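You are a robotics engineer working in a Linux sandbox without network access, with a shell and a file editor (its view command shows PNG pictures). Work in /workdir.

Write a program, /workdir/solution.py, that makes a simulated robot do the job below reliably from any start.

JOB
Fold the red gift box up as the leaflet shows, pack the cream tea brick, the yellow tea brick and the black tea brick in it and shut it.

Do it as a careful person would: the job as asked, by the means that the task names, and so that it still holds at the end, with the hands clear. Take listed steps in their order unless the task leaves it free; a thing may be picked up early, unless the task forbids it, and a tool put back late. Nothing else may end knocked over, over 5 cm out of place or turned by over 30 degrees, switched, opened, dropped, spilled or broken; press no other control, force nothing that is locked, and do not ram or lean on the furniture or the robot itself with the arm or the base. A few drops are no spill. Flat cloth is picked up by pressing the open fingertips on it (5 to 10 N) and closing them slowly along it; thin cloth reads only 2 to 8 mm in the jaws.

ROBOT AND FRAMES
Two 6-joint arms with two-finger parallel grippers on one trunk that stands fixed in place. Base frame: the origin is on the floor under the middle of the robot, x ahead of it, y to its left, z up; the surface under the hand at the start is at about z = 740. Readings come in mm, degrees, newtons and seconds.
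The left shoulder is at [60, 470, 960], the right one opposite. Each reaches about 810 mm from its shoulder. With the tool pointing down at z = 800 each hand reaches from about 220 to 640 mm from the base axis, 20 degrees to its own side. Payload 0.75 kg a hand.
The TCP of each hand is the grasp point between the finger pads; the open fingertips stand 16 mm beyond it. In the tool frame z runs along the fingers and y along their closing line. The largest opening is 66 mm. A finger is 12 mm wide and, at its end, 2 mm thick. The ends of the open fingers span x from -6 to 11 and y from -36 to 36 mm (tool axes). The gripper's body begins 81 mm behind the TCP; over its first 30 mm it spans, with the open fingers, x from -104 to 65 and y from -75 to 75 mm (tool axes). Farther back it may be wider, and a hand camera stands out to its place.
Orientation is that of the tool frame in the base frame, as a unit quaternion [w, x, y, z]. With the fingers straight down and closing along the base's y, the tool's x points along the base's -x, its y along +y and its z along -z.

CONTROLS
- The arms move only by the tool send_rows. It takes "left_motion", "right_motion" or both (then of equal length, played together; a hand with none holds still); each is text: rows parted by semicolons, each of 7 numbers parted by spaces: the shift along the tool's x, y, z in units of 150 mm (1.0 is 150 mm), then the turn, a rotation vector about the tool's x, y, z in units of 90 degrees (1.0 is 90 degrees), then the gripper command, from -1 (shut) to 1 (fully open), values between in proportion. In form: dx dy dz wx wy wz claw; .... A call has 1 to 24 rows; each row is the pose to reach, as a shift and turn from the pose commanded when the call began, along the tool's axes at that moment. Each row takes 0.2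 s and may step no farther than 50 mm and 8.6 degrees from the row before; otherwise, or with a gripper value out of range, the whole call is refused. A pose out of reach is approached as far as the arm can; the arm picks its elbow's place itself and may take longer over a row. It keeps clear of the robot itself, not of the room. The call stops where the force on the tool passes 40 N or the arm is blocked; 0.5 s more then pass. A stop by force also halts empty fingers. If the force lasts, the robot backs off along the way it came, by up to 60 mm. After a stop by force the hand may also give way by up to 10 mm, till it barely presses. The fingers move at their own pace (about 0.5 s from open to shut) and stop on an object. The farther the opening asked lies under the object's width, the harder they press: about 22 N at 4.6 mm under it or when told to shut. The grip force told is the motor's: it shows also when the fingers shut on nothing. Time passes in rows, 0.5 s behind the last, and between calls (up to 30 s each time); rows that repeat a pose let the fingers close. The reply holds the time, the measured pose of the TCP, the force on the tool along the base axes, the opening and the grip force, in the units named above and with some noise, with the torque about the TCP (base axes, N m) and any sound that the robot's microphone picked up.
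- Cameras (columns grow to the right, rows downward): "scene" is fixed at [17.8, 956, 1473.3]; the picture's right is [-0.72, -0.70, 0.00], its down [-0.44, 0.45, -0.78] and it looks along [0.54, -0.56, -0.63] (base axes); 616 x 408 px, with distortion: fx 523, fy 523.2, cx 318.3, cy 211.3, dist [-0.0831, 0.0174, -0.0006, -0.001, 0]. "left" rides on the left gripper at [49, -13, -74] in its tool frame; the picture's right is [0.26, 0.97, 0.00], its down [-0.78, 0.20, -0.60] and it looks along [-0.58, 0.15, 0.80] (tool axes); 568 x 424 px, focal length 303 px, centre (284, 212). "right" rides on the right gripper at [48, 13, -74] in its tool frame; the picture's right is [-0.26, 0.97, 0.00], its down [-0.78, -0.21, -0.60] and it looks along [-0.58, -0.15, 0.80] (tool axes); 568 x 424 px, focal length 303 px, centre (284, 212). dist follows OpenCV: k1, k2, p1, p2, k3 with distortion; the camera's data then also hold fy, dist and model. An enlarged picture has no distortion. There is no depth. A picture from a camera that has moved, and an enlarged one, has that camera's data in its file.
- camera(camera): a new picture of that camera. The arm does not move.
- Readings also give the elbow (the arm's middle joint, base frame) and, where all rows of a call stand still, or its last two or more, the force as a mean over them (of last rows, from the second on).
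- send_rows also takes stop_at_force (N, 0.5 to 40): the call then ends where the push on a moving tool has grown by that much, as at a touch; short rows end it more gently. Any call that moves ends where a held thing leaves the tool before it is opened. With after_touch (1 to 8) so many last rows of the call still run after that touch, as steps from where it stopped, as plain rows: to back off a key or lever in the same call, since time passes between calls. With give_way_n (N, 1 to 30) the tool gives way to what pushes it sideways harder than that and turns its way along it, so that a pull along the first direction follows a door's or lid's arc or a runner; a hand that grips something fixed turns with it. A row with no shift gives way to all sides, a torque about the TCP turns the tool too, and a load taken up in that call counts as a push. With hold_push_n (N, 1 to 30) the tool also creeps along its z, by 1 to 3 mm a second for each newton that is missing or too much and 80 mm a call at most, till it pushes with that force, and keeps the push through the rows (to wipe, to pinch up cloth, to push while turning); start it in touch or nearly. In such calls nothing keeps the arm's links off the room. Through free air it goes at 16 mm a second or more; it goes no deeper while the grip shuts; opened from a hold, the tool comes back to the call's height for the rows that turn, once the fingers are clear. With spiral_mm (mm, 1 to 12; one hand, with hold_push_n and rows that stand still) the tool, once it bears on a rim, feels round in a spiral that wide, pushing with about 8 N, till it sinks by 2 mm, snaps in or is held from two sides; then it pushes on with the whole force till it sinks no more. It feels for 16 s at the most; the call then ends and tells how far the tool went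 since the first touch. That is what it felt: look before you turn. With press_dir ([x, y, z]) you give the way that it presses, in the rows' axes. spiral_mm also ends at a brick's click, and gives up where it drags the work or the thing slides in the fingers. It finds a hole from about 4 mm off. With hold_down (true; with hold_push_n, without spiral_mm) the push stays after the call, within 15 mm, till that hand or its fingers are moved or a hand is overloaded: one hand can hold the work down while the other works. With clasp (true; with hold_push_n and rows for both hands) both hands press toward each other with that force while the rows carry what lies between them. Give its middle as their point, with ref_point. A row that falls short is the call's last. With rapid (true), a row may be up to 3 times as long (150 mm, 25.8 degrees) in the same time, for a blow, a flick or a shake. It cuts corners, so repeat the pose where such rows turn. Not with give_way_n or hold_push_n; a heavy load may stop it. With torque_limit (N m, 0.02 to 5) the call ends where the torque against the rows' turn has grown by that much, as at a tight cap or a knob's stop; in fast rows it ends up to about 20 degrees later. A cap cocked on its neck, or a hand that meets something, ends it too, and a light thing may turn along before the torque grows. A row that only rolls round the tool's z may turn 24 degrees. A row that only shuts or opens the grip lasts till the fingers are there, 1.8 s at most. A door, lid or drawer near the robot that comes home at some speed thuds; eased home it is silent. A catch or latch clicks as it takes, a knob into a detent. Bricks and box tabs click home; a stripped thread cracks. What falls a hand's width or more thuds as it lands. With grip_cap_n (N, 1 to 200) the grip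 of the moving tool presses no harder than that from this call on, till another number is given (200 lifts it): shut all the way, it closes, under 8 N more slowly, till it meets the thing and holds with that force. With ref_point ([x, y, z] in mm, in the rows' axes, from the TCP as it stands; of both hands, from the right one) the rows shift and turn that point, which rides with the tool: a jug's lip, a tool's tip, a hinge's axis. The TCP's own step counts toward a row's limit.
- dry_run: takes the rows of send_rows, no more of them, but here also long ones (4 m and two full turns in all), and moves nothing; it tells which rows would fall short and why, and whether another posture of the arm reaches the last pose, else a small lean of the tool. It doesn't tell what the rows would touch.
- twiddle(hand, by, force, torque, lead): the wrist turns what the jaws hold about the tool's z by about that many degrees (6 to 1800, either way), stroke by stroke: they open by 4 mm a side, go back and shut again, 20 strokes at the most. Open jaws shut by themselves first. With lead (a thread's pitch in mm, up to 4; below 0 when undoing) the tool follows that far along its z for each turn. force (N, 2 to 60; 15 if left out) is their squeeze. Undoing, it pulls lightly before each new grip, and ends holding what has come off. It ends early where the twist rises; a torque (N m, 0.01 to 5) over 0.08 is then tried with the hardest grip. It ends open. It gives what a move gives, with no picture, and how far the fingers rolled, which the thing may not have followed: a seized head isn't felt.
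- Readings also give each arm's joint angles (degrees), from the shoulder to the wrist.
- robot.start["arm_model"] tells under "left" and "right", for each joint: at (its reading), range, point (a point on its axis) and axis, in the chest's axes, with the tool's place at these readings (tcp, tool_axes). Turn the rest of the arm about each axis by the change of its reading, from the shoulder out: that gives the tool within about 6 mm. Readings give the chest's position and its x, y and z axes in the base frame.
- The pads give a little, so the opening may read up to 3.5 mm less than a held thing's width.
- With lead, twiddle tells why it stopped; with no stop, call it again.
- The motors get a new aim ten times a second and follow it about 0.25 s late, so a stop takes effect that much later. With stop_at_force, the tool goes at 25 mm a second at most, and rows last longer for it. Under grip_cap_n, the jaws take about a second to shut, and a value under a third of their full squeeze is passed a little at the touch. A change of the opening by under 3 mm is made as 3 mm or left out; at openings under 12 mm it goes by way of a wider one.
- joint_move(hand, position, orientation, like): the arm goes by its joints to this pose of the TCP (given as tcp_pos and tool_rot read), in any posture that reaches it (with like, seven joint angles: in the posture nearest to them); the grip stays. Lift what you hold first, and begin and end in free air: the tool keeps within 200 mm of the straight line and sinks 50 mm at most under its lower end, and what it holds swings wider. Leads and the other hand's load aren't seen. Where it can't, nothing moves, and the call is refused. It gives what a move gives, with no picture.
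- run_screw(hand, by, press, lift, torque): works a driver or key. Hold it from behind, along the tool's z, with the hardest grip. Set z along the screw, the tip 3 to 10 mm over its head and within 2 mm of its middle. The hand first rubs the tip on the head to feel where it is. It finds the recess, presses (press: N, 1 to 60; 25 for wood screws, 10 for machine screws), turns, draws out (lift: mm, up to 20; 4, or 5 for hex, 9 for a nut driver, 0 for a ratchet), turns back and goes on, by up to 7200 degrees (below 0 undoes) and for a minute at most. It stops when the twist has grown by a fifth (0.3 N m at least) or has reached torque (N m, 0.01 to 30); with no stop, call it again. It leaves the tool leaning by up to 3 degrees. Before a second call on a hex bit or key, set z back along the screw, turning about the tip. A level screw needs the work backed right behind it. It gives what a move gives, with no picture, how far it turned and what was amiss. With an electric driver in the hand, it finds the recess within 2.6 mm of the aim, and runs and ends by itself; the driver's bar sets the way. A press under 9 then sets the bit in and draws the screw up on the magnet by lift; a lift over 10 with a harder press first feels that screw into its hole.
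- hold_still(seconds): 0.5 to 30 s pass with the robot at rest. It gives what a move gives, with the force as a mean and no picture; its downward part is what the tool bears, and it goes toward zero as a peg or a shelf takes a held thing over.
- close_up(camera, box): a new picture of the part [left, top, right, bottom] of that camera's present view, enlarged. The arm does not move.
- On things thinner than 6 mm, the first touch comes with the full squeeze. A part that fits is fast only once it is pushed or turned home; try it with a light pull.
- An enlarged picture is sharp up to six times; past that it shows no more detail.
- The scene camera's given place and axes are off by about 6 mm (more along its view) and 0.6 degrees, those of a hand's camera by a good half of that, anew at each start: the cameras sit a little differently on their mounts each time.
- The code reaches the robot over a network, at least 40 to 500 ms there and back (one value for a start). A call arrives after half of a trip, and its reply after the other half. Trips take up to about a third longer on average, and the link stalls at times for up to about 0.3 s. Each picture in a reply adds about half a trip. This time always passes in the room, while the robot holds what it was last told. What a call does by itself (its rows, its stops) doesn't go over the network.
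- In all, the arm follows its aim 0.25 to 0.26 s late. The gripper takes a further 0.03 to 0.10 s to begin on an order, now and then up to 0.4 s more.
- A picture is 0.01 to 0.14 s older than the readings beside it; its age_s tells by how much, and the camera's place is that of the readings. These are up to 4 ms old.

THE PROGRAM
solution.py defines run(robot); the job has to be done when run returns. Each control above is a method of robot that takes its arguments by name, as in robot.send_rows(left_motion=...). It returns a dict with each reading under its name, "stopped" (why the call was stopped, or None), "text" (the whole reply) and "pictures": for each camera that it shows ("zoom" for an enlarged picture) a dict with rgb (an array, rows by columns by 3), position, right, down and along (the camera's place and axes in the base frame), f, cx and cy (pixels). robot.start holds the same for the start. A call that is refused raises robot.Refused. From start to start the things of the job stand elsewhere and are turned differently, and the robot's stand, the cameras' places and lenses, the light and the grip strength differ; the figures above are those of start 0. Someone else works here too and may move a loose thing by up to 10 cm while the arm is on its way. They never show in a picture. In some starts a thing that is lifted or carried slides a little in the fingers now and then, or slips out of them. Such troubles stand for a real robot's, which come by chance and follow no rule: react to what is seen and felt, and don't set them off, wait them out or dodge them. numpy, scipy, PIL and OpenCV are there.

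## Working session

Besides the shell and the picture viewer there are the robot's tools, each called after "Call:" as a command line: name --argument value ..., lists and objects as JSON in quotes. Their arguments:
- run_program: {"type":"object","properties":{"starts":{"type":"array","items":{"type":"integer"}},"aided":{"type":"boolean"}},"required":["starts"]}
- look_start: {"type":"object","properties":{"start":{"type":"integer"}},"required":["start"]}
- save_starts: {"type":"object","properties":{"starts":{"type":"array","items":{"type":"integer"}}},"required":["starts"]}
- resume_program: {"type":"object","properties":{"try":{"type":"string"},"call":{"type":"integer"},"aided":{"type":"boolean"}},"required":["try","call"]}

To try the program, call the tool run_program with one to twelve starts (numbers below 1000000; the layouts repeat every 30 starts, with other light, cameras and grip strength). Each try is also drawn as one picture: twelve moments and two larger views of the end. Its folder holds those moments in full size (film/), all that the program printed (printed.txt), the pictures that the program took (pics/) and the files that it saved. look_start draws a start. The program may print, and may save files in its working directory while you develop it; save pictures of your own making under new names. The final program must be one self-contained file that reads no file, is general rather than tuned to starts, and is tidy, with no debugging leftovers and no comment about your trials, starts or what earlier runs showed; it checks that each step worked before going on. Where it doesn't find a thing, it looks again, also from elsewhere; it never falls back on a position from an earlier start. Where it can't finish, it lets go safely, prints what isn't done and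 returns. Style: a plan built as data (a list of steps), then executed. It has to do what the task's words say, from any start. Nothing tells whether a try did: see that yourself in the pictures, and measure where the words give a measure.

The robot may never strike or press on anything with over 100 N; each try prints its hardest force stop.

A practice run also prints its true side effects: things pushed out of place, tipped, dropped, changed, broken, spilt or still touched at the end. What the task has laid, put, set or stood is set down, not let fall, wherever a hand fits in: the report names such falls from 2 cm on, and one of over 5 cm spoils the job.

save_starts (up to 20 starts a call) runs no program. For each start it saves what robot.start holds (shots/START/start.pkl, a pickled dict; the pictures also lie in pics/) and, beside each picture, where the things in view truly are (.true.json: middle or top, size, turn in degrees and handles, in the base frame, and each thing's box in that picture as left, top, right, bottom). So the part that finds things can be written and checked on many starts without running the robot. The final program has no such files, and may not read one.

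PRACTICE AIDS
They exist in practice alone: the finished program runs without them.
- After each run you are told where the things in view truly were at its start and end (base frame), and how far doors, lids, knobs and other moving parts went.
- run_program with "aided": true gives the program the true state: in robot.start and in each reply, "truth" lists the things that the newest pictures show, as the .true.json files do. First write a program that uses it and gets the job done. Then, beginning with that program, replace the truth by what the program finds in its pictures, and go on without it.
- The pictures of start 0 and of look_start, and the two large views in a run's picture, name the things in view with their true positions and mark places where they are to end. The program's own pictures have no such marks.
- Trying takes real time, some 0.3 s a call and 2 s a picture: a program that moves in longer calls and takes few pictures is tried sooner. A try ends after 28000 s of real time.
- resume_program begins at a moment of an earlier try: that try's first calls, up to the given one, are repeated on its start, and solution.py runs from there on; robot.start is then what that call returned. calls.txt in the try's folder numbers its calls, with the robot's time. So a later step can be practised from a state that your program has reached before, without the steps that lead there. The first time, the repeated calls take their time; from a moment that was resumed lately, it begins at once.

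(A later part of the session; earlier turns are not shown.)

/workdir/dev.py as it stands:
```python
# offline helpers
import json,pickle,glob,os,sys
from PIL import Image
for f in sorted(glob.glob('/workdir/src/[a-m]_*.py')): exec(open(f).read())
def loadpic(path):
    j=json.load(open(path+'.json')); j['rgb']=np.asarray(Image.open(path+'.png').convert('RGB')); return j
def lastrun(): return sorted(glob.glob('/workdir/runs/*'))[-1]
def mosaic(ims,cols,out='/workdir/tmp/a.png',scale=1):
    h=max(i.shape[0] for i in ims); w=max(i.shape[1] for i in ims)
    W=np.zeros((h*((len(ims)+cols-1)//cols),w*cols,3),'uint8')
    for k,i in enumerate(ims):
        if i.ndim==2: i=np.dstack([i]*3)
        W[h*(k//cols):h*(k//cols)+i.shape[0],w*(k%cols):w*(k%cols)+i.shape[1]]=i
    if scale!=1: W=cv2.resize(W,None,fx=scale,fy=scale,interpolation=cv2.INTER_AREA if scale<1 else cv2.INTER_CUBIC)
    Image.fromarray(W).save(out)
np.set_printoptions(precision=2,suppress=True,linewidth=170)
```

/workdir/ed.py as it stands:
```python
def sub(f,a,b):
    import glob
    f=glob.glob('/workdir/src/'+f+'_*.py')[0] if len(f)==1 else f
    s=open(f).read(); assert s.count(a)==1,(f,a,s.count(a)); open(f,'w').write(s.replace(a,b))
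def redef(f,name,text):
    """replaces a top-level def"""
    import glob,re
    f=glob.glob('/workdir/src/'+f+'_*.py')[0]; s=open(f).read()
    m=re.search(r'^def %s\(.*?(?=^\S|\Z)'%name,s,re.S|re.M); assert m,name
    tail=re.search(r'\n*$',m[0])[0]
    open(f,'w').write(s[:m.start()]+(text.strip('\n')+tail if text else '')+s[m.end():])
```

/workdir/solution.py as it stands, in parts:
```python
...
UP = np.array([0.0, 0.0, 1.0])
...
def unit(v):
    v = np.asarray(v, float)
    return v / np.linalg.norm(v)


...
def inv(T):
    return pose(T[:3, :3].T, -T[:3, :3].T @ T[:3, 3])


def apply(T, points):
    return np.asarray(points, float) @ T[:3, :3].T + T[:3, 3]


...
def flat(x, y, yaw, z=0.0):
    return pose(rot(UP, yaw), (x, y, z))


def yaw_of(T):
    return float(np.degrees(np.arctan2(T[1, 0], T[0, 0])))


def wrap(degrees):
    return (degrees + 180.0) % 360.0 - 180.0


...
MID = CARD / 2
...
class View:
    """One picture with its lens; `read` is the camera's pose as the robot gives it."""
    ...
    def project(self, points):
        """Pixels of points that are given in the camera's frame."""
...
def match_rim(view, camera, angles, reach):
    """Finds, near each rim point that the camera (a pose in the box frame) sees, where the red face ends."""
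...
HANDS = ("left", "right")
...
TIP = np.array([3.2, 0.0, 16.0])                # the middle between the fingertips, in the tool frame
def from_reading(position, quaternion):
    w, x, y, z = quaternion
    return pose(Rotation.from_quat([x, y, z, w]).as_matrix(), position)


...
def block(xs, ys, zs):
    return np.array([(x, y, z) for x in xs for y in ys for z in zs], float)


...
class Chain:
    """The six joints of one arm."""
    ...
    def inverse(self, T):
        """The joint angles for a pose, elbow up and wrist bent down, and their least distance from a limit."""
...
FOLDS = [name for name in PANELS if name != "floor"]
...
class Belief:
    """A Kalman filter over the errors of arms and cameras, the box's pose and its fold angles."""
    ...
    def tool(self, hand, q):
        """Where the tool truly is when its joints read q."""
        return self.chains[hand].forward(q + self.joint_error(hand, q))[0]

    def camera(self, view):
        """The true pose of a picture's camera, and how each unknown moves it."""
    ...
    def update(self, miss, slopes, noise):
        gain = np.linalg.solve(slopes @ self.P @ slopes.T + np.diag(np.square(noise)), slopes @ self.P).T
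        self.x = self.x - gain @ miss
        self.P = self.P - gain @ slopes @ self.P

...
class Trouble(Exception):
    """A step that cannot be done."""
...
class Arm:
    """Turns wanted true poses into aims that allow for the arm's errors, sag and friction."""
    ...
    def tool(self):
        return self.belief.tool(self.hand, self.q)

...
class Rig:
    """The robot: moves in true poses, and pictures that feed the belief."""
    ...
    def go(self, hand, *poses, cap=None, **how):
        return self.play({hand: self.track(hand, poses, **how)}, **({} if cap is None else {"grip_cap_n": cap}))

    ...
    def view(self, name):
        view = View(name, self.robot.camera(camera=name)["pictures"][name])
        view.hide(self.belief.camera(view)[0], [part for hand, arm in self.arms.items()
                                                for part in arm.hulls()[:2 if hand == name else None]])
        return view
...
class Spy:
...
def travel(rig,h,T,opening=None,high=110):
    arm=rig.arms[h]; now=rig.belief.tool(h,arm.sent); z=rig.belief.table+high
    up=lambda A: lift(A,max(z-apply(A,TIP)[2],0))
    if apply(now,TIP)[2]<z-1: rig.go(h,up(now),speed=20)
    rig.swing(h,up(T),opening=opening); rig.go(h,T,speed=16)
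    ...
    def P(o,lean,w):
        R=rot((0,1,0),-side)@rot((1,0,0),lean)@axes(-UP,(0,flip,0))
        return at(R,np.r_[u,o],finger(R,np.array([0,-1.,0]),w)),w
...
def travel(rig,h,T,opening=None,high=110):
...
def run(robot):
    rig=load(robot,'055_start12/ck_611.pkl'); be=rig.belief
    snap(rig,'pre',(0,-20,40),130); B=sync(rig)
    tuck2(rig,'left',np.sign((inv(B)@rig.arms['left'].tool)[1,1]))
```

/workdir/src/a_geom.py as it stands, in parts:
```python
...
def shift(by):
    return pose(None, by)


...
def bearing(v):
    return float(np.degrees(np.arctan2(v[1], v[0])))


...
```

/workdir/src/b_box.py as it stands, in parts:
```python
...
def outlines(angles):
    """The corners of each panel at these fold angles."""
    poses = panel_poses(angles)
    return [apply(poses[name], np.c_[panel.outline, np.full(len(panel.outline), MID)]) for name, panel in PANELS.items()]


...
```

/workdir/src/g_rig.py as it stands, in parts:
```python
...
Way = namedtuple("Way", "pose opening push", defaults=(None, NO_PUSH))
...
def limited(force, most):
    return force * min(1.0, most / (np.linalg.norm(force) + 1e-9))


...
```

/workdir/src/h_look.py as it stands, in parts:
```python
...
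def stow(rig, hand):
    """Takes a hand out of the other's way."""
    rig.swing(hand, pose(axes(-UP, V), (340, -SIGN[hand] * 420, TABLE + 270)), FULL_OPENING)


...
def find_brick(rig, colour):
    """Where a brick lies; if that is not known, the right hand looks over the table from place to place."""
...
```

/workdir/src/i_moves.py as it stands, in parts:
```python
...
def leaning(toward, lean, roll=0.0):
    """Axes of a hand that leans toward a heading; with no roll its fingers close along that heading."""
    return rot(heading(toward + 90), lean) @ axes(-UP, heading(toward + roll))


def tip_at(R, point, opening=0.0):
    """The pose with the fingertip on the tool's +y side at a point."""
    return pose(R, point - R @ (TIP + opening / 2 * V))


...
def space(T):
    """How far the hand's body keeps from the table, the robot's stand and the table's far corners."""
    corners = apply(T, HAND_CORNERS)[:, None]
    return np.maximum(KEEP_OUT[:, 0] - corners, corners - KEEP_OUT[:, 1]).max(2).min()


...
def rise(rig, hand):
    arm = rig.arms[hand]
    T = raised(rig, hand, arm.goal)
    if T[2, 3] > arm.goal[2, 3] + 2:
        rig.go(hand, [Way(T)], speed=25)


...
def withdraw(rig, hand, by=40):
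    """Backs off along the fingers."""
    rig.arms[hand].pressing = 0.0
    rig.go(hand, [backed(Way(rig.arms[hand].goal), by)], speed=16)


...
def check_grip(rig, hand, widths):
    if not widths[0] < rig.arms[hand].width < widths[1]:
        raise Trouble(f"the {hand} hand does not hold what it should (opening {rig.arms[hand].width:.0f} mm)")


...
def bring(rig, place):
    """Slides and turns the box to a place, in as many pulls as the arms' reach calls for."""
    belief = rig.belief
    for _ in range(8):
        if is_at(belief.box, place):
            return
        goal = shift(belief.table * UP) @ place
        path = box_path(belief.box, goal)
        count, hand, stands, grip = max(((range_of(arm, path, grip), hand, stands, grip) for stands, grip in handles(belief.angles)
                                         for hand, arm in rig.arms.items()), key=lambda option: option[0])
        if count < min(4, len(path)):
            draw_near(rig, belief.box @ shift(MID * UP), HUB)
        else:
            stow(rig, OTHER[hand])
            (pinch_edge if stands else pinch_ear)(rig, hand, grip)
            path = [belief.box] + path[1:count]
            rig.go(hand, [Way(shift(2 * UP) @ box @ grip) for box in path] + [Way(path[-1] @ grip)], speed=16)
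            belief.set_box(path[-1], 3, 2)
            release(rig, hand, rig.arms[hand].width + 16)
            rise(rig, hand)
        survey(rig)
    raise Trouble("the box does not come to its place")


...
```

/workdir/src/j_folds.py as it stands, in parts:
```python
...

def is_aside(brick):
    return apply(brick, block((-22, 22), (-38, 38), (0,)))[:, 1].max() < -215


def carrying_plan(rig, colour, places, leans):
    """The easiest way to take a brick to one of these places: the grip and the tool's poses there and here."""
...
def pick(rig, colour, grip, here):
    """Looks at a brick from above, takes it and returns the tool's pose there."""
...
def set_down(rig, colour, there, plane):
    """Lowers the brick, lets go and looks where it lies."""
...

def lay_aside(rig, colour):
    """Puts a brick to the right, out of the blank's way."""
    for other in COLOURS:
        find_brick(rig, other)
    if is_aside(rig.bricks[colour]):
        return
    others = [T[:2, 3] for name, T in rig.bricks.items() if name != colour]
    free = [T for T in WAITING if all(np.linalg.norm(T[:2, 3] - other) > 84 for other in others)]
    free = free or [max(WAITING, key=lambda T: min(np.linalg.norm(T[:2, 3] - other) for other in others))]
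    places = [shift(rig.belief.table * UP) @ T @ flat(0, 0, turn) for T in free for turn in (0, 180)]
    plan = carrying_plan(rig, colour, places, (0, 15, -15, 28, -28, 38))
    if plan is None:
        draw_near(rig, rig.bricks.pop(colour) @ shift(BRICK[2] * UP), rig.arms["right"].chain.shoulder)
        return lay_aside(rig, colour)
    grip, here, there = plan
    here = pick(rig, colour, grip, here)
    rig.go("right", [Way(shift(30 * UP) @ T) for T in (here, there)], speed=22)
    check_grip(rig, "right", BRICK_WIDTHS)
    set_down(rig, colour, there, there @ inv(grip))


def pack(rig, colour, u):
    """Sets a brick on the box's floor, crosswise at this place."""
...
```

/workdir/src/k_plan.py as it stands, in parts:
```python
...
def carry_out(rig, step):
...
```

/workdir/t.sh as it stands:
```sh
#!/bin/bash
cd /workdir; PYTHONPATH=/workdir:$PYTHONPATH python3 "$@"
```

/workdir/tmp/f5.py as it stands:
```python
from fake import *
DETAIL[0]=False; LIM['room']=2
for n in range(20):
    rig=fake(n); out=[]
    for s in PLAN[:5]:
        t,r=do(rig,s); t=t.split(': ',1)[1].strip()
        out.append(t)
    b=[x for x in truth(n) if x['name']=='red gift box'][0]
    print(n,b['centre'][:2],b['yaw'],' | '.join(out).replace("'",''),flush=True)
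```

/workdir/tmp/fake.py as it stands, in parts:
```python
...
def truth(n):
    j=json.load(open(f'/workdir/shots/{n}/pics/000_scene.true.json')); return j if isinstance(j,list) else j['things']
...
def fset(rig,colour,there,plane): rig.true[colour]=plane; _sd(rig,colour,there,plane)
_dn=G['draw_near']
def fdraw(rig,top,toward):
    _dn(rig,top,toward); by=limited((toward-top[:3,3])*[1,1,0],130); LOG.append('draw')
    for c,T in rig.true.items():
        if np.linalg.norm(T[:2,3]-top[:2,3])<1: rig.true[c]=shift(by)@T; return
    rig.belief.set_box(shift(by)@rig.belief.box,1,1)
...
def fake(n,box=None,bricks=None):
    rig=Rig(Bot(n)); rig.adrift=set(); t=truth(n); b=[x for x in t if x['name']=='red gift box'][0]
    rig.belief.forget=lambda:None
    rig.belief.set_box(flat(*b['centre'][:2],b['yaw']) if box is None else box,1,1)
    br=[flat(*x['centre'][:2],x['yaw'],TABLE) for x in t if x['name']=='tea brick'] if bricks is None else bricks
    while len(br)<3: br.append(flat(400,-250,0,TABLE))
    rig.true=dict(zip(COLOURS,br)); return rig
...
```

```bash
cd /workdir && python3 - <<'E'
from ed import *
redef('i','draw_near','''
def draw_near(rig, point, toward):
    """Drags a thing that no grip reaches toward a place, with the closed fingertips pressed on a point of its top."""
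    hand = min(HANDS, key=lambda name: np.linalg.norm(point - rig.arms[name].chain.shoulder))
    arm, by = rig.arms[hand], limited((toward - point) * [1, 1, 0], 130)

    def ease(T):
        poses = [shift(step) @ T for step in (0 * UP, 20 * UP, by)]
        return min(8, *map(arm.room, poses), *(space(T) - 15 for T in poses)) - T[2, 2] - abs(arm.chain.inverse(T)[0][5]) / 90

    T = max((tip_at(leaning(bearing(arm.chain.shoulder - point), lean, roll), point)
             for lean in range(20, 51, 6) for roll in range(0, 360, 30)), key=ease)
    stow(rig, OTHER[hand])
    travel(rig, hand, Way(shift(12 * UP) @ T, 0))
    rig.go(hand, [Way(T, 0, -8 * UP), Way(T, 0, -15 * UP), Way(shift(by) @ T, 0, -15 * UP + 6 * unit(by))])
    withdraw(rig, hand)
    rise(rig, hand)
''')
sub('i','draw_near(rig, belief.box @ shift(MID * UP), HUB)','draw_near(rig, apply(belief.box, MID * UP), HUB)')
redef('j','lay_aside','''
def lay_aside(rig, colour):
    """Puts a brick to the right, out of the blank's way."""
    for _ in range(3):
        others = [find_brick(rig, other)[:2, 3] for other in COLOURS if other != colour]
        if is_aside(find_brick(rig, colour)):
            return
        free = [T for T in WAITING if all(np.linalg.norm(T[:2, 3] - other) > 76 for other in others)]
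        free = free or [max(WAITING, key=lambda T: min(np.linalg.norm(T[:2, 3] - other) for other in others))]
        places = [shift(rig.belief.table * UP) @ T @ flat(0, 0, turn) for T in free for turn in (0, 180)]
        plan = carrying_plan(rig, colour, places, (0, 15, -15, 28, -28, 38))
        if plan is not None:
            break
        draw_near(rig, apply(rig.bricks.pop(colour), BRICK[2] * UP), rig.arms["right"].chain.shoulder)
    else:
        raise Trouble(f"the {colour} brick is out of reach")
    grip, here, there = plan
    here = pick(rig, colour, grip, here)
    rig.go("right", [Way(shift(30 * UP) @ T) for T in (here, there)], speed=22)
    check_grip(rig, "right", BRICK_WIDTHS)
    set_down(rig, colour, there, there @ inv(grip))
''')
redef('j','is_aside','''
def is_aside(brick):
    x, y, _ = apply(brick, block((-22, 22), (-38, 38), (0,))).T
    return y.max() < -228 and 290 < x.min() and x.max() < 540
''')
sub('tmp/fake.py',"by=limited((toward-top[:3,3])*[1,1,0],130)","by=limited((toward-top)*[1,1,0],130)")
sub('tmp/fake.py',"T[:2,3]-top[:2,3])<1","T[:2,3]-top[:2])<1")
E
cat > src/n_dbg.py <<'E'
import pickle,os,sys,time,traceback
from PIL import Image
np.set_printoptions(precision=1,suppress=True,linewidth=200)
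TN={'front':'front wall','top':'wall top','inner':'inner wall','back':'back wall','flap':'lid flap','left wing':'left lid wing','right wing':'right lid wing'}
_log=open('log.txt','a',buffering=1) if os.path.basename(os.getcwd())!='workdir' else sys.stdout
def log(*a): _log.write(' '.join(map(str,a))+'\n')
_print=print
def print(*a): _print(*a); log('!!',*a)
def short(f): return ''.join(w[0] for w in f.split()) if ' ' in f else f
class Spy:
    """counts calls, remembers the truth, traces each call"""
    def __init__(s,robot,n=0): s.r=robot; s.n=n; s.start=robot.start; s.Refused=robot.Refused; s.truth={}; s.bricks=[]; s.clock=0; s.keep(robot.start); s.rig=None; s.old={}; s.tr=open('trace.txt','a',buffering=1)
    def keep(s,r):
        for t in r.get('truth') or []:
            if t['name']!='tea brick': s.truth[t['name']]=t
        s.bricks=[t for t in r.get('truth') or [] if t['name']=='tea brick']
        if 'clock' in r: s.clock=r['clock']
    def __getattr__(s,name):
        def call(**k):
            s.n+=1
            r=getattr(s.r,name)(**k); s.keep(r); s.last=r
            extra=[l for l in r['text'].splitlines() if not l.startswith(('clock','left_','right_','chest','left joints','right joints')) and 'times; it' not in l and 'stops so far' not in l]
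            f=sys._getframe(1); st=[]
            while f and len(st)<9: st.append(f.f_code.co_name); f=f.f_back
            st=[x for x in st if x not in('play','go','work','run','attempt','carry_out','debug','<module>','take','g','<listcomp>') and not x.startswith('_')][:3]
            if extra and name not in('camera','close_up'): log('   [%d]'%s.n,'<'.join(st),extra)
            line='%d %.0fs %s'%(s.n,s.clock,'<'.join(st))
            if name in('send_rows','joint_move') and s.rig:
                B=inv(s.rig.belief.box)
                for h in HANDS:
                    if h+'_motion' in k or k.get('hand')==h:
                        a=s.rig.arms[h]; T=s.rig.belief.tool(h,a.chain.inverse(from_reading(r[h+'_tcp_pos'],r[h+'_tool_rot']))[0])
                        line+=' %s%s lag%s w%.1f F%s'%(h[0],apply(B@T,TIP).round(),((apply(a.goal,TIP)-apply(T,TIP))@B[:3,:3].T).round(),r[h+'_gripper_width'],(B[:3,:3]@r[h+'_wrist_force']).round())
            if s.truth.get('red gift box'):
                b=s.truth['red gift box']; now=dict(s.angles(),x=b['centre'][0],y=b['centre'][1],z=b['centre'][2],yaw=b['yaw'],tilt=b['tilt'])
                ch={f:a for f,a in now.items() if abs(a-s.old.get(f,0))>.9}; s.old.update(ch)
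                line+=' | '+' '.join('%s=%.0f'%(short(f),a) for f,a in ch.items())
            s.tr.write(re.sub(r'\s+',' ',line.replace('.]',']').replace('. ',' ').replace('[ ','[').replace('-0 ','0 '))+'\n')
            return r
        return call
    def angles(s):
        return {f:s.truth['red gift box '+TN.get(f,f)]['now'] for f in FOLDS if 'red gift box '+TN.get(f,f) in s.truth}
def compare(rig):
    r=rig.robot; be=rig.belief; b=r.truth.get('red gift box'); B=be.box
    if not b: return 'box %s %.0f '%(B[:2,3],yaw_of(B))+' '.join('%s=%.0f'%(short(f),a) for f,a in be.angles.items() if abs(a)>2)
    an=r.angles(); last=getattr(r,'shown',{}); r.__dict__['shown']=dict(an); last=last if isinstance(last,dict) else {}
    return 'box %s %.0f err %s %.1f '%(B[:2,3].round(),yaw_of(B),B[:3,3]+[0,0,1]-b['centre'],wrap(yaw_of(B)-b['yaw']))+' '.join('%s=%.0f(%.0f)'%(short(f),a,be.angles[f]) for f,a in an.items() if abs(a-be.angles[f])>2.5 or abs(a-last.get(f,0))>1.5)
def save(rig,k):
    pickle.dump((rig.robot.n,k,{k:v for k,v in rig.__dict__.items() if k not in('belief','arms','robot')},{k:v for k,v in rig.belief.__dict__.items() if k!='chains'},{h:{k:v for k,v in a.__dict__.items() if k not in('chain','belief')} for h,a in rig.arms.items()},{h:a.chain.__dict__ for h,a in rig.arms.items()}),open(f'ck_{rig.robot.n}.pkl','wb'))
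def load(robot,path):
    n,k,rd,bd,ad,cd=pickle.load(open(path,'rb'))
    rig=Rig.__new__(Rig); rig.__dict__.update(rd); rig.robot=robot and Spy(robot,n)
    ch={}
    for h in HANDS: ch[h]=Chain.__new__(Chain); ch[h].__dict__.update(cd[h])
    rig.belief=Belief.__new__(Belief); rig.belief.__dict__.update(bd); rig.belief.chains=ch; rig.arms={}
    for h in HANDS:
        a=Arm.__new__(Arm); a.__dict__.update(ad[h]); a.chain=ch[h]; a.belief=rig.belief; rig.arms[h]=a
    return rig,k
def snap(rig,tag,at=(0,0,20),size=170):
    """scene close-up round a point of the box frame"""
    v=View('scene',SCENE[0]); P=apply(inv(v.read),apply(rig.belief.box,at)); u=v.project(P); w=size*v.f[0]/P[2]
    w=max(w,52); box=[int(max(u[0]-w,0)),int(max(u[1]-w*.66,0)),int(min(u[0]+w,v.width)),int(min(u[1]+w*.66,v.height))]
    im=np.ascontiguousarray(rig.robot.close_up(camera='scene',box=box)['pictures']['zoom']['rgb'])
    im=np.uint8(255*np.clip(im/np.percentile(im,99),0,1)**.7)
    cv2.putText(im,'%d %s'%(rig.robot.n,tag),(4,18),0,.6,(255,255,0),2); Image.fromarray(im).save('snap_%04d.jpg'%rig.robot.n)
SCENE=[None]
def overlay(be,view,name,tag=''):
    C=inv(be.box)@be.camera(view)[0]; im=np.uint8(255*np.clip(view.rgb/np.percentile(view.rgb,99),0,1)**.7)
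    im[view.hidden]=im[view.hidden]//2+np.uint8([0,0,60])
    (_,_,tg),_=match_rim(view,C,be.angles,3)
    for ring in outlines(be.angles):
        X=apply(inv(C),ring)
        if X[:,2].min()>10: cv2.polylines(im,[np.int32(view.project(X)*16)],True,(0,255,255),1,cv2.LINE_AA,4)
    for t in tg: im[int(np.clip(t[1]+.5,0,view.height-1)),int(np.clip(t[0]+.5,0,view.width-1))]=(255,255,0)
    cv2.putText(im,'%s %s'%(name,tag),(4,18),0,.6,(255,255,0),2); Image.fromarray(im).save('ov_%s.jpg'%name)
_see=Belief.see_box; RIG=[None]
def see_box(be,views,reaches):
    rig=RIG[0]; n=rig.robot.n; st=be.state; tips={h:apply(inv(be.box),a.tip) for h,a in rig.arms.items()}
    who=[sys._getframe(k).f_code.co_name for k in (1,2)]; who=who[who[0]=='fit_box']
    met,tried=_see(be,views,reaches)
    rig.robot.tr.write('   %s %s %d/%d %s\n'%(who,''.join(v.name[0] for v in views),met.sum(),tried.sum(),(apply(inv(be.box),rig.arms[views[0].name].tip)-tips[views[0].name]) if who=='look' else ''))
    if who!='seek_box':
        for v in views: overlay(be,v,'%04d%s'%(n,v.name[0]),'%s %d/%d'%(who,met.sum(),tried.sum()))
    if not os.path.exists('see_%04d.pkl'%n): pickle.dump((st,reaches,[(v.name,v.rgb,v.read,v.f,v.centre,v.dist,np.packbits(v.hidden)) for v in views],rig.robot.angles(),rig.robot.truth.get('red gift box'),{h:c.__dict__ for h,c in be.chains.items()}),open('see_%04d.pkl'%n,'wb'))
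    return met,tried
_spot=spot_bricks
def spot_bricks_(view,camera,plane,radius):
    f=_spot(view,camera,plane,radius); r=RIG[0].robot; out=[]
    for c,(fit,T) in f.items():
        t=min(r.bricks,key=lambda b:np.linalg.norm(b['centre'][:2]-T[:2,3]),default=None)
        out.append('%s %.2f %s'%(c,fit,T[:2,3].round())+(' err %s %.0f'%(T[:2,3]-t['centre'][:2],wrap(2*(yaw_of(T)-t['yaw']))/2) if t else ''))
    r.tr.write('   spot '+'; '.join(out)+'\n'); return f
def debug(robot,ck=None,stop=99,tries=None,after=None):
    global TRIES,spot_bricks
    Belief.see_box=see_box; spot_bricks=spot_bricks_
    if tries: TRIES=tries
    if ck:
        import glob; d=glob.glob('/workdir/runs/'+ck[0]+'_*')[0]; rig,k=load(robot,'%s/ck_%d.pkl'%(d,ck[1])); SCENE[0]=pickle.load(open(d+'/scene.pkl','rb'))
    else: rig,k=Rig(Spy(robot)),0; SCENE[0]=robot.start['pictures']['scene']
    pickle.dump(SCENE[0],open('scene.pkl','wb')); RIG[0]=rig.robot.rig=rig; t0=time.time()
    try:
        for k in range(k,min(stop,len(PLAN))):
            rig.robot.tr.write('== %d %s\n'%(k,PLAN[k].what))
            ok=carry_out(rig,PLAN[k]); save(rig,k+1)
            log('%d %s%s [%d %.0fs/%.0fs] %s'%(k,PLAN[k].what,'' if ok else ' FAILED',rig.robot.n,rig.robot.clock,time.time()-t0,compare(rig)))
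            if not ok: break
        if after: after(rig)
    except Exception: log(traceback.format_exc()); raise
E
cat > mk.sh <<'E'
#!/bin/bash
# mk.sh 'args of debug()'
cd /workdir; cat src/[a-n]_*.py > solution.py; printf '\ndef run(robot):\n    debug(robot,%s)\n' "$1" >> solution.py; python3 -c "import ast;ast.parse(open('solution.py').read())"
E
chmod +x mk.sh; ./t.sh tmp/f5.py | grep -E "=|TROU"; ./mk.sh 'stop=7,tries=2'
```

```text
2 [371.0, 260.0] 7.0  |  | stand=12; |  | BRING [ear-l, draw, ear-l] []
5 [376.0, 238.0] -142.0  |  |  | carton=5; [draw] | BRING [ear-l, ear-l] []
6 [385.0, 167.0] -95.0  | [draw] |  | carton=-19; room r3f=-4; room r3=-4; [draw] | BRING [ear-l] []
7 [448.0, 174.0] 41.0  |  |  | carton=9; | BRING [ear-l] []
11 [417.0, 331.0] 42.0  | room r7=1; [draw] |  | [draw] | BRING [ear-l, ear-l] []
15 [490.0, 231.0] 3.0  | carton=13; |  |  | BRING [ear-l] []
16 [312.0, 222.0] -167.0  |  | stand=1; |  | BRING [ear-l, ear-r] []
17 [406.0, 301.0] -121.0  | stand=9; |  |  | BRING [ear-l, ear-l] []
19 [427.0, 210.0] 11.0  |  | carton=7; | stand=10; | BRING [ear-l] []
```

```bash
cd /workdir && python3 - <<'E'
from ed import *
sub('i',"return min(8, *map(arm.room, poses), *(space(T) - 15 for T in poses)) - T[2, 2] - abs(arm.chain.inverse(T)[0][5]) / 90",
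"return min(6, *map(arm.room, poses)) + min(20, *map(space, poses)) / 8 - T[2, 2] - abs(arm.chain.inverse(T)[0][5]) / 180")
E
./mk.sh 'stop=7,tries=2'
```

```text
(no output)
```

Call:
run_program --starts '[12]' --aided true

```text
start 12: the program ran to its end; ended at 309 s after 181 calls; force stops 0; side effects: none; picture: runs/057_start12/film.png
truly, at the start (base frame, mm): red gift box middle [406.0, 112.0, 741.0], turned 31.0 degrees; tea brick middle [551.0, -61.0, 749.0], turned 58.0 degrees; red gift box inside top [405.0, 113.0, 743.0], turned 31.0 degrees; tea brick middle [279.0, -153.0, 749.0], turned 10.0 degrees; tea brick middle [368.0, -188.0, 749.0], turned 105.0 degrees; red gift box back wall middle [363.0, 185.0, 741.0], turned to -0.0 degrees (shut 90.0, open 0.0); red gift box left back ear middle [257.0, 121.0, 741.0], turned to 0.0 degrees (shut 90.0, open 0.0); red gift box left side middle [299.0, 49.0, 741.0], turned to 0.0 degrees (shut 90.0, open 0.0); red gift box lid middle [323.0, 253.0, 741.0], turned to -0.0 degrees (shut 90.0, open 0.0); red gift box left lid wing middle [224.0, 197.0, 741.0], turned to 0.0 degrees (shut 90.0, open 0.0); red gift box left front ear middle [343.0, -26.0, 741.0], turned to -0.0 degrees (shut 90.0, open 0.0); red gift box front wall middle [449.0, 39.0, 741.0], turned to -0.0 degrees (shut 90.0, open 0.0); red gift box lid flap middle [285.0, 317.0, 741.0], turned to 0.0 degrees (shut 90.0, open 0.0); red gift box right back ear middle [470.0, 247.0, 741.0], turned to 0.0 degrees (shut 90.0, open 0.0); red gift box right lid wing middle [419.0, 313.0, 741.0], turned to 0.0 degrees (shut 90.0, open 0.0); red gift box wall top middle [462.0, 17.0, 741.0], turned to -0.0 degrees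 (shut 90.0, open 0.0)
truly, at the end (base frame, mm): red gift box middle [373.0, -4.0, 742.0], turned -89.0 degrees; tea brick middle [494.0, -272.0, 749.0], turned 1.0 degrees; red gift box inside top [375.0, -4.0, 743.0], turned -89.0 degrees; tea brick middle [335.0, -271.0, 749.0], turned 1.0 degrees; tea brick middle [417.0, -272.0, 749.0], turned -180.0 degrees; red gift box left front ear middle [284.0, 118.0, 746.0], turned to 0.0 degrees (shut 90.0, open 0.0); red gift box right front ear middle [288.0, -129.0, 746.0], turned to 0.0 degrees (shut 90.0, open 0.0); red gift box left side middle [371.0, 120.0, 746.0], turned to 10.6 degrees (shut 90.0, open 0.0); red gift box right side middle [375.0, -128.0, 746.0], turned to 10.7 degrees (shut 90.0, open 0.0); red gift box left back ear middle [455.0, 121.0, 745.0], turned to -0.5 degrees (shut 90.0, open 0.0); red gift box right back ear middle [459.0, -126.0, 746.0], turned to -0.3 degrees (shut 90.0, open 0.0); red gift box front wall middle [289.0, -5.0, 741.0], turned to 0.0 degrees (shut 90.0, open 0.0); red gift box wall top middle [263.0, -6.0, 741.0], turned to 0.0 degrees (shut 90.0, open 0.0); red gift box inner wall middle [238.0, -6.0, 742.0], turned to 0.0 degrees (shut 90.0, open 0.0); red gift box back wall middle [457.0, -3.0, 742.0], turned to -0.0 degrees (shut 90.0, open 0.0); red gift box left lid wing middle [537.0, 112.0, 742.0], turned to 0.1 degrees (shut 90.0, open 0.0)
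truly, parts that move: red gift box back wall turns from 90 (shut) to 0 (open) degrees: -0 at the start, -0.1 to -0 on the way, -0 at the end; red gift box left back ear turns from 90 (shut) to 0 (open) degrees: 0 at the start, -1.3 to 0.4 on the way, -0.5 at the end; red gift box left side turns from 90 (shut) to 0 (open) degrees: 0 at the start, -0.3 to 11.1 on the way, 10.6 at the end; red gift box lid turns from 90 (shut) to 0 (open) degrees: -0 at the start, -0 to -0 on the way, 0 at the end; red gift box left lid wing turns from 90 (shut) to 0 (open) degrees: 0 at the start, 0 to 0.1 on the way, 0.1 at the end; red gift box left front ear turns from 90 (shut) to 0 (open) degrees: -0 at the start, -0 to -0 on the way, 0 at the end; red gift box front wall turns from 90 (shut) to 0 (open) degrees: -0 at the start, -0 to -0 on the way, 0 at the end; red gift box lid flap turns from 90 (shut) to 0 (open) degrees: 0 at the start, 0 to 0 on the way, -0 at the end
lay the yellow brick aside: the yellow brick has been moved
```

```bash
cd /workdir && cat runs/057*/log.txt; cat runs/057*/trace.txt | cut -c1-170
```

```text
0 find the blank [27 52s/34s] box [409. 108.] 30 err [ 2.7 -3.9 -1.2] -1.3 
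1 lay the cream brick aside [57 98s/65s] box [409. 108.] 30 err [ 2.7 -3.9 -1.2] -1.3 
!! lay the yellow brick aside: the yellow brick has been moved
2 lay the yellow brick aside [75 125s/82s] box [409. 108.] 30 err [ 2.7 -3.9 -1.2] -1.3 
3 lay the black brick aside [88 143s/93s] box [409. 108.] 30 err [ 2.7 -3.9 -1.2] -1.3 
4 calibrate the arms at the work place [147 260s/171s] box [375.  -8.] -90 err [ 2.2 -3.1 -2.3] -1.1 
5 start the left side [164 285s/192s] box [375. -11.] -91 err [ 2.6 -2.5 -2.3] -1.0 ls=11(10)
6 start the right side [181 308s/212s] box [375.  -7.] -90 err [ 2.3 -3.3 -2.3] -1.0 rs=11(11)
== 0 find the blank
1 0s take_of_box<find_box<get_bearings | x=406 y=112 z=741 yaw=31
   seek_box s 399/454 
   seek_box s 121/420 
2 1s anchor<swing<stow l[-69 87 282] lag[0 0 0] w66.0 F[1 -5 3] | 
3 4s swing<stow<calibrate l[84 303 255] lag[1 0 -0] w66.0 F[7 -6 2] | 
4 5s anchor<swing<stow r[-244 -112 304] lag[0 0 -0] w66.0 F[-2 -2 -3] | 
5 8s swing<stow<calibrate r[-347 -417 254] lag[0 -1 0] w66.0 F[9 -3 3] | 
6 10s swing<calibrate<get_bearings l[-13 136 222] lag[1 0 2] w66.0 F[-2 9 -2] | 
7 10s take_of_box<calibrate<get_bearings | 
   calibrate l 178/213 
8 13s swing<calibrate<get_bearings l[-26 104 169] lag[0 -1 1] w66.0 F[1 -1 5] | 
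9 13s take_of_box<calibrate<get_bearings | 
   calibrate l 134/193 
10 17s swing<calibrate<get_bearings l[-78 115 123] lag[0 0 0] w66.0 F[0 -1 4] | 
11 17s take_of_box<calibrate<get_bearings | 
   calibrate l 138/202 
12 20s swing<calibrate<get_bearings l[-6 132 160] lag[0 0 0] w66.0 F[0 -1 -7] | 
13 20s take_of_box<calibrate<get_bearings | 
   calibrate l 124/130 
14 25s swing<calibrate<get_bearings l[53 135 123] lag[0 1 0] w66.0 F[-5 6 2] | 
15 25s take_of_box<calibrate<get_bearings | 
   calibrate l 139/220 
16 29s swing<stow<calibrate l[85 301 255] lag[0 0 0] w66.0 F[0 -1 -6] | 
17 32s swing<calibrate<get_bearings r[-106 -30 228] lag[1 -1 1] w66.0 F[-17 -10 -5] | 
18 32s take_of_box<calibrate<get_bearings | 
   calibrate r 221/287 
19 36s swing<calibrate<get_bearings r[-59 -12 160] lag[0 0 -1] w66.0 F[-12 -5 -1] | 
20 36s take_of_box<calibrate<get_bearings | 
   calibrate r 173/227 
21 40s swing<calibrate<get_bearings r[-18 -53 123] lag[-1 0 0] w66.0 F[-9 -3 2] | 
22 40s take_of_box<calibrate<get_bearings | 
   calibrate r 196/265 
23 43s swing<calibrate<get_bearings r[-57 23 169] lag[1 0 1] w66.0 F[-21 -17 -4] | 
24 43s take_of_box<calibrate<get_bearings | 
   calibrate r 176/190 
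25 47s swing<calibrate<get_bearings r[-103 48 124] lag[0 0 -0] w66.0 F[16 16 -1] | 
26 47s take_of_box<calibrate<get_bearings | 
   calibrate r 102/185 
27 52s swing<stow<calibrate r[-324 -422 255] lag[-1 -1 0] w66.0 F[10 -3 1] | 
== 1 lay the cream brick aside
28 53s swing<stow<find_brick l[92 306 258] lag[0 0 -3] w66.0 F[6 -6 3] | 
29 55s swing<find_brick<lay_aside r[-164 -212 211] lag[1 -1 2] w66.0 F[-13 -3 -3] | 
30 55s spot<find_brick<lay_aside | 
   spot cream 0.70 [554. -66.] err [ 3. -5.] -1; black 0.69 [ 368. -191.] err [ 0. -3.] -1
31 57s swing<stow<find_brick l[92 307 258] lag[0 0 -2] w66.0 F[3 -4 1] | 
32 60s swing<find_brick<lay_aside r[-56 -229 219] lag[1 0 1] w66.0 F[-22 -3 -6] | 
33 60s spot<find_brick<lay_aside | 
   spot cream 0.74 [553. -67.] err [ 2. -6.] -1
34 61s swing<stow<find_brick l[91 308 257] lag[1 -1 -2] w66.0 F[3 -5 -0] | 
35 65s swing<find_brick<lay_aside r[-237 -323 214] lag[0 0 -0] w66.0 F[13 1 1] | 
36 65s spot<find_brick<lay_aside | 
   spot cream 0.68 [555. -66.] err [ 4. -5.] -1; yellow 0.46 [ 263. -144.] err [-16.   9.] -86; black 0.76 [ 369. -191.] err [ 1. -3.] -1
37 67s swing<stow<draw_near l[91 308 258] lag[1 -1 -2] w66.0 F[3 -3 0] | 
38 70s swing<travel<draw_near r[ 38 -224 99] lag[2 0 1] w0.0 F[-21 -4 -0] | 
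39 71s travel<draw_near<lay_aside r[ 39 -222 30] lag[1 -1 -0] w0.0 F[6 1 4] | 
40 75s draw_near<lay_aside r[-90 -244 19] lag[2 -1 -1] w0.0 F[14 3 7] | 
41 76s withdraw<draw_near<lay_aside r[-102 -245 55] lag[1 -2 0] w0.0 F[12 3 -6] | 
42 77s rise<draw_near<lay_aside r[-104 -246 99] lag[2 -1 1] w0.0 F[-2 -1 -7] | 
43 78s swing<stow<find_brick l[91 308 258] lag[1 -2 -2] w66.0 F[1 -2 -0] | 
44 80s swing<find_brick<lay_aside r[-164 -214 213] lag[1 1 0] w65.7 F[-2 -1 -6] | 
45 80s spot<find_brick<lay_aside | 
   spot cream 0.74 [ 451. -150.] err [ 1. -4.] -1; black 0.66 [ 369. -191.] err [ 1. -3.] -1
46 85s swing<travel<pick r[-92 -245 99] lag[1 0 1] w65.7 F[-11 -2 1] | 
47 86s travel<pick<lay_aside r[-91 -246 53] lag[0 1 0] w65.7 F[5 1 4] | 
48 86s spot<pick<lay_aside | 
   spot cream 0.78 [ 450. -150.] err [-0.4 -4.3] -1; black 0.60 [ 367. -191.] err [-0.8 -3. ] -1
49 88s pick<lay_aside r[-93 -246 26] lag[1 1 -0] w61.5 F[5 1 4] | 
50 89s pick<lay_aside r[-93 -245 8] lag[1 1 -0] w61.5 F[3 0 4] | 
51 91s pick<lay_aside r[-94 -245 6] lag[1 0 2] w43.5 F[0 0 6] | 
52 93s lay_aside r[-115 -376 37] lag[0 0 1] w43.5 F[14 -2 -5] | 
53 94s set_down<lay_aside r[-117 -376 7] lag[2 1 1] w43.5 F[4 1 7] | 
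54 95s set_down<lay_aside r[-117 -376 5] lag[3 1 3] w51.3 F[0 0 3] | 
55 97s set_down<lay_aside r[-117 -377 63] lag[2 1 0] w66.0 F[-2 0 -7] | 
56 97s spot<set_down<lay_aside | 
   spot cream 0.61 [ 494. -277.] err [ 0. -5.] -1
57 98s rise<set_down<lay_aside r[-117 -377 99] lag[2 1 1] w66.0 F[-3 0 -7] | 
== 2 lay the yellow brick aside
58 102s swing<travel<pick r[-251 -147 100] lag[0 0 -0] w66.0 F[11 6 -2] | 
59 104s travel<pick<lay_aside r[-252 -146 53] lag[0 0 -0] w66.0 F[2 1 4] | 
60 104s spot<pick<lay_aside | 
   spot yellow 0.80 [ 279. -154.] err [ 0.  -1.4] -1; black 0.62 [ 368. -191.] err [-0.5 -3.1] -1
61 105s let_go l[92 308 259] lag[0 -2 -3] w66.0 F[1 -1 -0] | 
62 106s let_go r[-252 -147 52] lag[1 0 1] w66.0 F[2 0 4] | 
63 107s withdraw<let_go r[-252 -147 112] lag[1 0 1] w66.0 F[-2 -1 -7] | 
64 111s swing<travel<pick r[-243 -164 100] lag[0 0 0] w66.0 F[2 3 6] | 
65 112s travel<pick<lay_aside r[-243 -165 53] lag[0 1 -0] w66.0 F[3 2 5] | 
66 112s spot<pick<lay_aside | 
   spot yellow 0.66 [ 279. -154.] err [ 0.  -1.4] -2; black 0.76 [ 368. -191.] err [-0.2 -3. ] -1
67 114s pick<lay_aside r[-242 -165 26] lag[-1 1 -0] w59.1 F[3 1 5] | 
68 115s pick<lay_aside r[-243 -165 7] lag[0 1 0] w59.1 F[1 2 5] | 
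69 117s pick<lay_aside r[-243 -165 6] lag[1 1 2] w43.5 F[4 2 9] | 
70 120s lay_aside r[-254 -296 38] lag[0 0 0] w43.5 F[11 2 -6] | 
71 121s set_down<lay_aside r[-254 -296 6] lag[0 0 2] w43.5 F[3 1 4] | 
72 122s set_down<lay_aside r[-255 -297 7] lag[1 1 1] w51.3 F[3 -1 3] | 
73 123s set_down<lay_aside r[-256 -297 62] lag[2 1 1] w66.0 F[-2 1 -8] | 
74 123s spot<set_down<lay_aside | 
   spot yellow 0.60 [ 335. -274.] err [ 0. -3.] -1; black 0.76 [ 369. -190.] err [ 1. -2.] -1
75 125s rise<set_down<lay_aside r[-255 -298 99] lag[1 1 1] w66.0 F[-2 1 -8] | 
== 3 lay the black brick aside
76 128s swing<travel<pick r[-185 -241 99] lag[1 1 1] w66.0 F[-12 -3 -0] | 
77 129s travel<pick<lay_aside r[-184 -239 54] lag[0 -1 -1] w66.0 F[4 0 4] | 
78 129s spot<pick<lay_aside | 
   spot yellow 0.53 [ 334. -274.] err [-1.  -2.7] -1; black 0.80 [ 368. -191.] err [ 0. -3.] -1
79 131s pick<lay_aside r[-186 -240 26] lag[2 0 -0] w59.4 F[0 0 4] | 
80 132s settle<pick<lay_aside r[-183 -240 26] lag[-1 1 0] w59.4 F[-7 -1 2] | 
81 132s pick<lay_aside r[-182 -241 8] lag[-2 1 -0] w59.4 F[3 2 5] | 
82 134s pick<lay_aside r[-183 -241 7] lag[-1 1 1] w43.5 F[3 0 6] | 
83 138s lay_aside r[-182 -336 38] lag[-2 0 0] w43.5 F[13 0 -5] | 
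84 139s set_down<lay_aside r[-183 -338 7] lag[-1 2 1] w43.5 F[3 1 6] | 
85 140s set_down<lay_aside r[-184 -338 6] lag[-1 2 2] w51.3 F[1 0 3] | 
86 141s set_down<lay_aside r[-183 -337 62] lag[-1 1 1] w66.0 F[-2 1 -7] | 
87 141s spot<set_down<lay_aside | 
   spot cream 0.69 [ 494. -277.] err [ 0. -5.] -1; yellow 0.63 [ 335. -274.] err [ 0. -3.] 0; black 0.82 [ 417. -276.] err [ 0. -4.] -1
88 143s rise<set_down<lay_aside r[-183 -337 99] lag[-1 1 1] w66.0 F[-2 -1 -7] | 
== 4 calibrate the arms at the work place
89 147s swing<stow<bring r[-321 -424 255] lag[-3 1 0] w66.0 F[10 -2 2] | 
90 151s swing<travel<approach l[122 119 137] lag[ 2 -41 -37] w53.1 F[-5 8 1] | 
91 153s swing<travel<approach l[123 79 99] lag[1 -1 1] w53.1 F[-6 8 2] | 
92 155s travel<approach<pinch_ear l[122 79 23] lag[2 -1 0] w53.1 F[2 -3 4] | 
93 155s take_of_box<look<approach | 
   look l 67/86 [-0.  -0.4  1.7]
94 156s pinch_ear<bring l[123 79 10] lag[1 -1 0] w53.1 F[-7 7 3] | 
95 156s settle<pinch_ear<bring l[124 77 10] lag[0 1 1] w53.1 F[-7 7 3] | 
96 159s pinch_ear<bring l[126 78 2] lag[-2 0 0] w39.9 F[6 -5 -1] | x=408 z=742 yaw=30
97 160s pinch<pinch_ear<bring l[125 78 2] lag[-1 0 -0] w38.4 F[6 -5 -0] | x=407 yaw=31
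98 165s bring l[ 99 -108 3] lag[-1 0 -1] w38.4 F[-9 18 4] | x=424 y=-15 yaw=3
99 166s release<bring l[126 77 3] lag[-2 1 -1] w54.3 F[-11 8 3] | x=419 y=-16
100 167s withdraw<release<bring l[124 93 40] lag[0 0 -1] w54.6 F[17 -12 -5] | x=416 y=-15 yaw=4
101 168s rise<bring l[124 94 100] lag[0 -1 -0] w54.6 F[0 -1 -6] | 
102 173s swing<survey<bring l[-35 151 239] lag[-71 55 14] w66.0 F[9 -8 2] | 
103 175s swing<survey<bring l[-105 205 253] lag[-1 0 -0] w66.0 F[7 -7 2] | 
104 178s swing<survey<bring r[-105 -109 252] lag[-1 -1 1] w66.0 F[-6 -6 -2] | 
105 178s take_of_box<survey<bring | 
106 178s take_of_box<survey<bring | 
   survey lr 528/625 
107 181s swing<stow<bring r[-98 -398 254] lag[-3 1 1] w66.0 F[10 1 2] | 
108 186s swing<travel<approach l[-106 113 162] lag[-18 -35 -62] w53.1 F[-6 10 -2] | 
109 188s swing<travel<approach l[-122 79 100] lag[-2 -1 -0] w53.1 F[-6 11 1] | 
110 190s travel<approach<pinch_ear l[-123 78 21] lag[-1 0 1] w53.1 F[2 -2 4] | 
111 190s take_of_box<look<approach | 
   look l 100/108 [ 0.9  0.5 -0.9]
112 191s pinch_ear<bring l[-123 78 8] lag[-1 0 -0] w53.1 F[1 -2 3] | 
113 193s pinch_ear<bring l[-124 78 1] lag[0 0 -1] w39.6 F[-7 11 9] | x=417
114 194s pinch<pinch_ear<bring l[-124 78 1] lag[0 0 -1] w38.7 F[-6 8 10] | 
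115 199s bring l[-6 174 1] lag[49 -35 -1] w38.7 F[-8 6 2] | x=377 y=13 z=743 yaw=-65
116 202s bring l[45 139 0] lag[-2 1 -0] w38.7 F[-11 11 2] | x=373 y=1 z=742 yaw=-89
117 203s release<bring l[-123 80 0] lag[-1 -2 -0] w54.6 F[-4 -5 2] | y=-6
118 204s withdraw<release<bring l[-123 79 41] lag[-1 -1 -1] w54.6 F[0 2 -7] | y=-5
119 205s rise<bring l[-124 78 102] lag[0 0 -2] w54.6 F[0 0 -5] | 
120 208s swing<survey<bring l[-156 -57 253] lag[-1 0 0] w65.7 F[7 8 3] | 
121 211s swing<survey<bring r[158 -56 252] lag[0 -2 1] w66.0 F[8 -6 -2] | 
122 211s take_of_box<survey<bring | 
123 211s take_of_box<survey<bring | 
   survey lr 532/668 
124 214s swing<stow<calibrate l[-428 -38 256] lag[0 0 -1] w65.7 F[2 8 2] | 
125 216s swing<stow<calibrate r[412 -36 255] lag[0 -2 -0] w66.0 F[-3 9 1] | 
126 219s swing<calibrate l[-78 6 224] lag[0 0 -0] w65.7 F[-10 -9 -4] | 
127 219s take_of_box<calibrate | 
   calibrate l 226/278 
128 223s swing<calibrate l[-42 4 170] lag[0 -1 0] w65.7 F[1 1 5] | 
129 223s take_of_box<calibrate | 
   calibrate l 144/207 
130 227s swing<calibrate l[-35 -47 125] lag[0 -2 -2] w65.7 F[12 5 -2] | 
131 227s take_of_box<calibrate | 
   calibrate l 171/176 
132 230s swing<calibrate l[-77 14 161] lag[1 -1 -1] w65.7 F[0 0 -6] | 
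133 230s take_of_box<calibrate | 
   calibrate l 212/229 
134 234s swing<calibrate l[-100 68 125] lag[-1 -2 -1] w65.7 F[-6 -11 0] | 
135 234s take_of_box<calibrate | 
   calibrate l 118/156 
136 239s swing<stow<calibrate l[-428 -38 255] lag[0 -1 -0] w65.7 F[2 9 2] | 
137 241s swing<calibrate r[76 5 224] lag[1 -1 -0] w66.0 F[12 -10 -4] | 
138 241s take_of_box<calibrate | 
   calibrate r 226/287 
139 245s swing<calibrate r[76 15 160] lag[0 -3 0] w66.0 F[-10 11 -1] | 
140 245s take_of_box<calibrate | 
   calibrate r 211/240 
141 249s swing<calibrate r[103 67 123] lag[-1 -2 0] w66.0 F[ 6 -10 1] | 
142 249s take_of_box<calibrate | 
   calibrate r 128/168 
143 252s swing<calibrate r[41 4 170] lag[0 -1 0] w66.0 F[1 0 -7] | 
144 252s take_of_box<calibrate | 
   calibrate r 149/218 
145 256s swing<calibrate r[32 -48 124] lag[1 -2 -1] w66.0 F[-13 6 -1] | 
146 256s take_of_box<calibrate | 
   calibrate r 183/197 
147 260s swing<stow<calibrate r[412 -35 254] lag[0 -3 1] w66.0 F[-2 10 2] | 
== 5 start the left side
148 263s swing<travel<approach l[-124 78 99] lag[0 0 1] w52.5 F[-8 -9 1] | 
149 264s travel<approach<pinch_ear l[-123 78 24] lag[-1 0 -0] w52.5 F[2 1 3] | 
150 264s take_of_box<look<approach | 
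   look l 96/106 [ 0.1 -0.1  0.7]
151 266s pinch_ear<start_side l[-124 79 11] lag[0 -1 -1] w52.5 F[2 1 3] | 
152 266s settle<pinch_ear<start_side l[-125 79 9] lag[1 -1 1] w52.5 F[3 2 3] | 
153 267s settle<pinch_ear<start_side l[-124 77 9] lag[0 1 1] w52.5 F[3 4 -6] | 
154 268s settle<pinch_ear<start_side l[-123 79 12] lag[-1 -1 -2] w52.5 F[-1 -1 -6] | 
155 270s pinch_ear<start_side l[-124 80 2] lag[0 -2 -0] w39.9 F[-6 -4 6] | yaw=-90
156 272s pinch<pinch_ear<start_side l[-124 79 2] lag[0 -1 0] w38.7 F[-3 -4 6] | x=374
157 276s start_side l[-123 78 6] lag[0 0 0] w38.4 F[11 9 -3] | ls=11 lbe=-1 x=373
158 277s start_side l[-123 78 13] lag[0 0 -2] w48.6 F[-12 -9 3] | x=372 y=-8
159 278s withdraw<start_side l[-112 65 49] lag[-1 -1 -2] w48.6 F[3 3 -6] | 
160 279s rise<part<start_side l[-111 65 101] lag[-1 -1 -1] w48.6 F[-1 0 -6] | 
161 282s swing<survey l[-158 -56 254] lag[-1 0 -1] w65.4 F[8 6 2] | 
162 285s swing<survey r[158 -57 252] lag[-1 -1 1] w66.0 F[7 -5 -1] | 
163 285s take_of_box<survey | 
164 285s take_of_box<survey | 
   survey lr 545/666 
== 6 start the right side
165 288s swing<travel<approach r[124 79 99] lag[0 -1 1] w53.1 F[10 -9 1] | 
166 290s travel<approach<pinch_ear r[125 80 23] lag[-1 -2 1] w53.1 F[-3 2 4] | 
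167 290s take_of_box<look<approach | 
   look r 92/104 [-0.2 -0.6  1. ]
168 291s pinch_ear<start_side r[124 80 10] lag[0 -2 0] w53.1 F[-3 2 5] | 
169 291s settle<pinch_ear<start_side r[124 78 8] lag[0 0 2] w53.1 F[1 1 2] | 
170 292s settle<pinch_ear<start_side r[126 76 9] lag[-2 2 1] w53.1 F[-6 6 -6] | 
171 293s settle<pinch_ear<start_side r[123 79 12] lag[1 -1 -2] w53.1 F[-5 5 -4] | 
172 296s pinch_ear<start_side r[123 77 1] lag[1 1 0] w39.6 F[11 -11 7] | y=-7
173 297s pinch<pinch_ear<start_side r[122 77 2] lag[2 1 0] w38.7 F[10 -9 5] | y=-6
174 301s start_side r[122 79 6] lag[1 -1 0] w38.4 F[-12 10 -5] | rs=11 rbe=-2 x=374 yaw=-89
175 302s start_side r[121 80 13] lag[2 -2 -3] w48.6 F[12 -9 3] | rbe=0 x=373 y=-4
176 303s withdraw<start_side r[111 66 49] lag[2 -2 -2] w48.6 F[2 -1 -6] | 
177 304s rise<part<start_side r[111 66 102] lag[2 -1 -2] w48.6 F[2 -2 -7] | 
178 306s swing<survey l[-156 -57 254] lag[-1 -1 -1] w65.4 F[-7 -5 -4] | 
179 308s swing<survey r[157 -55 255] lag[1 -2 -2] w65.4 F[-9 7 4] | 
180 308s take_of_box<survey | 
181 308s take_of_box<survey | 
   survey lr 540/663 
```

```bash
cd /workdir && cat > ov.py <<'E'
# mosaic of overlays: ov.py run name...
from dev import *
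d=glob.glob('/workdir/runs/'+sys.argv[1]+'*')[0]
fs=[f for n in sys.argv[2:] for f in sorted(glob.glob(d+'/ov_%04d*.jpg'%int(n))+glob.glob(d+'/snap_%04d*.jpg'%int(n)))]
mosaic([np.asarray(Image.open(f)) for f in fs],min(len(fs),2 if len(fs)<5 else 3),scale=1 if len(fs)<5 else .8)
E
./t.sh ov.py 057 26 15 144 93
```

```text
(no output)
```

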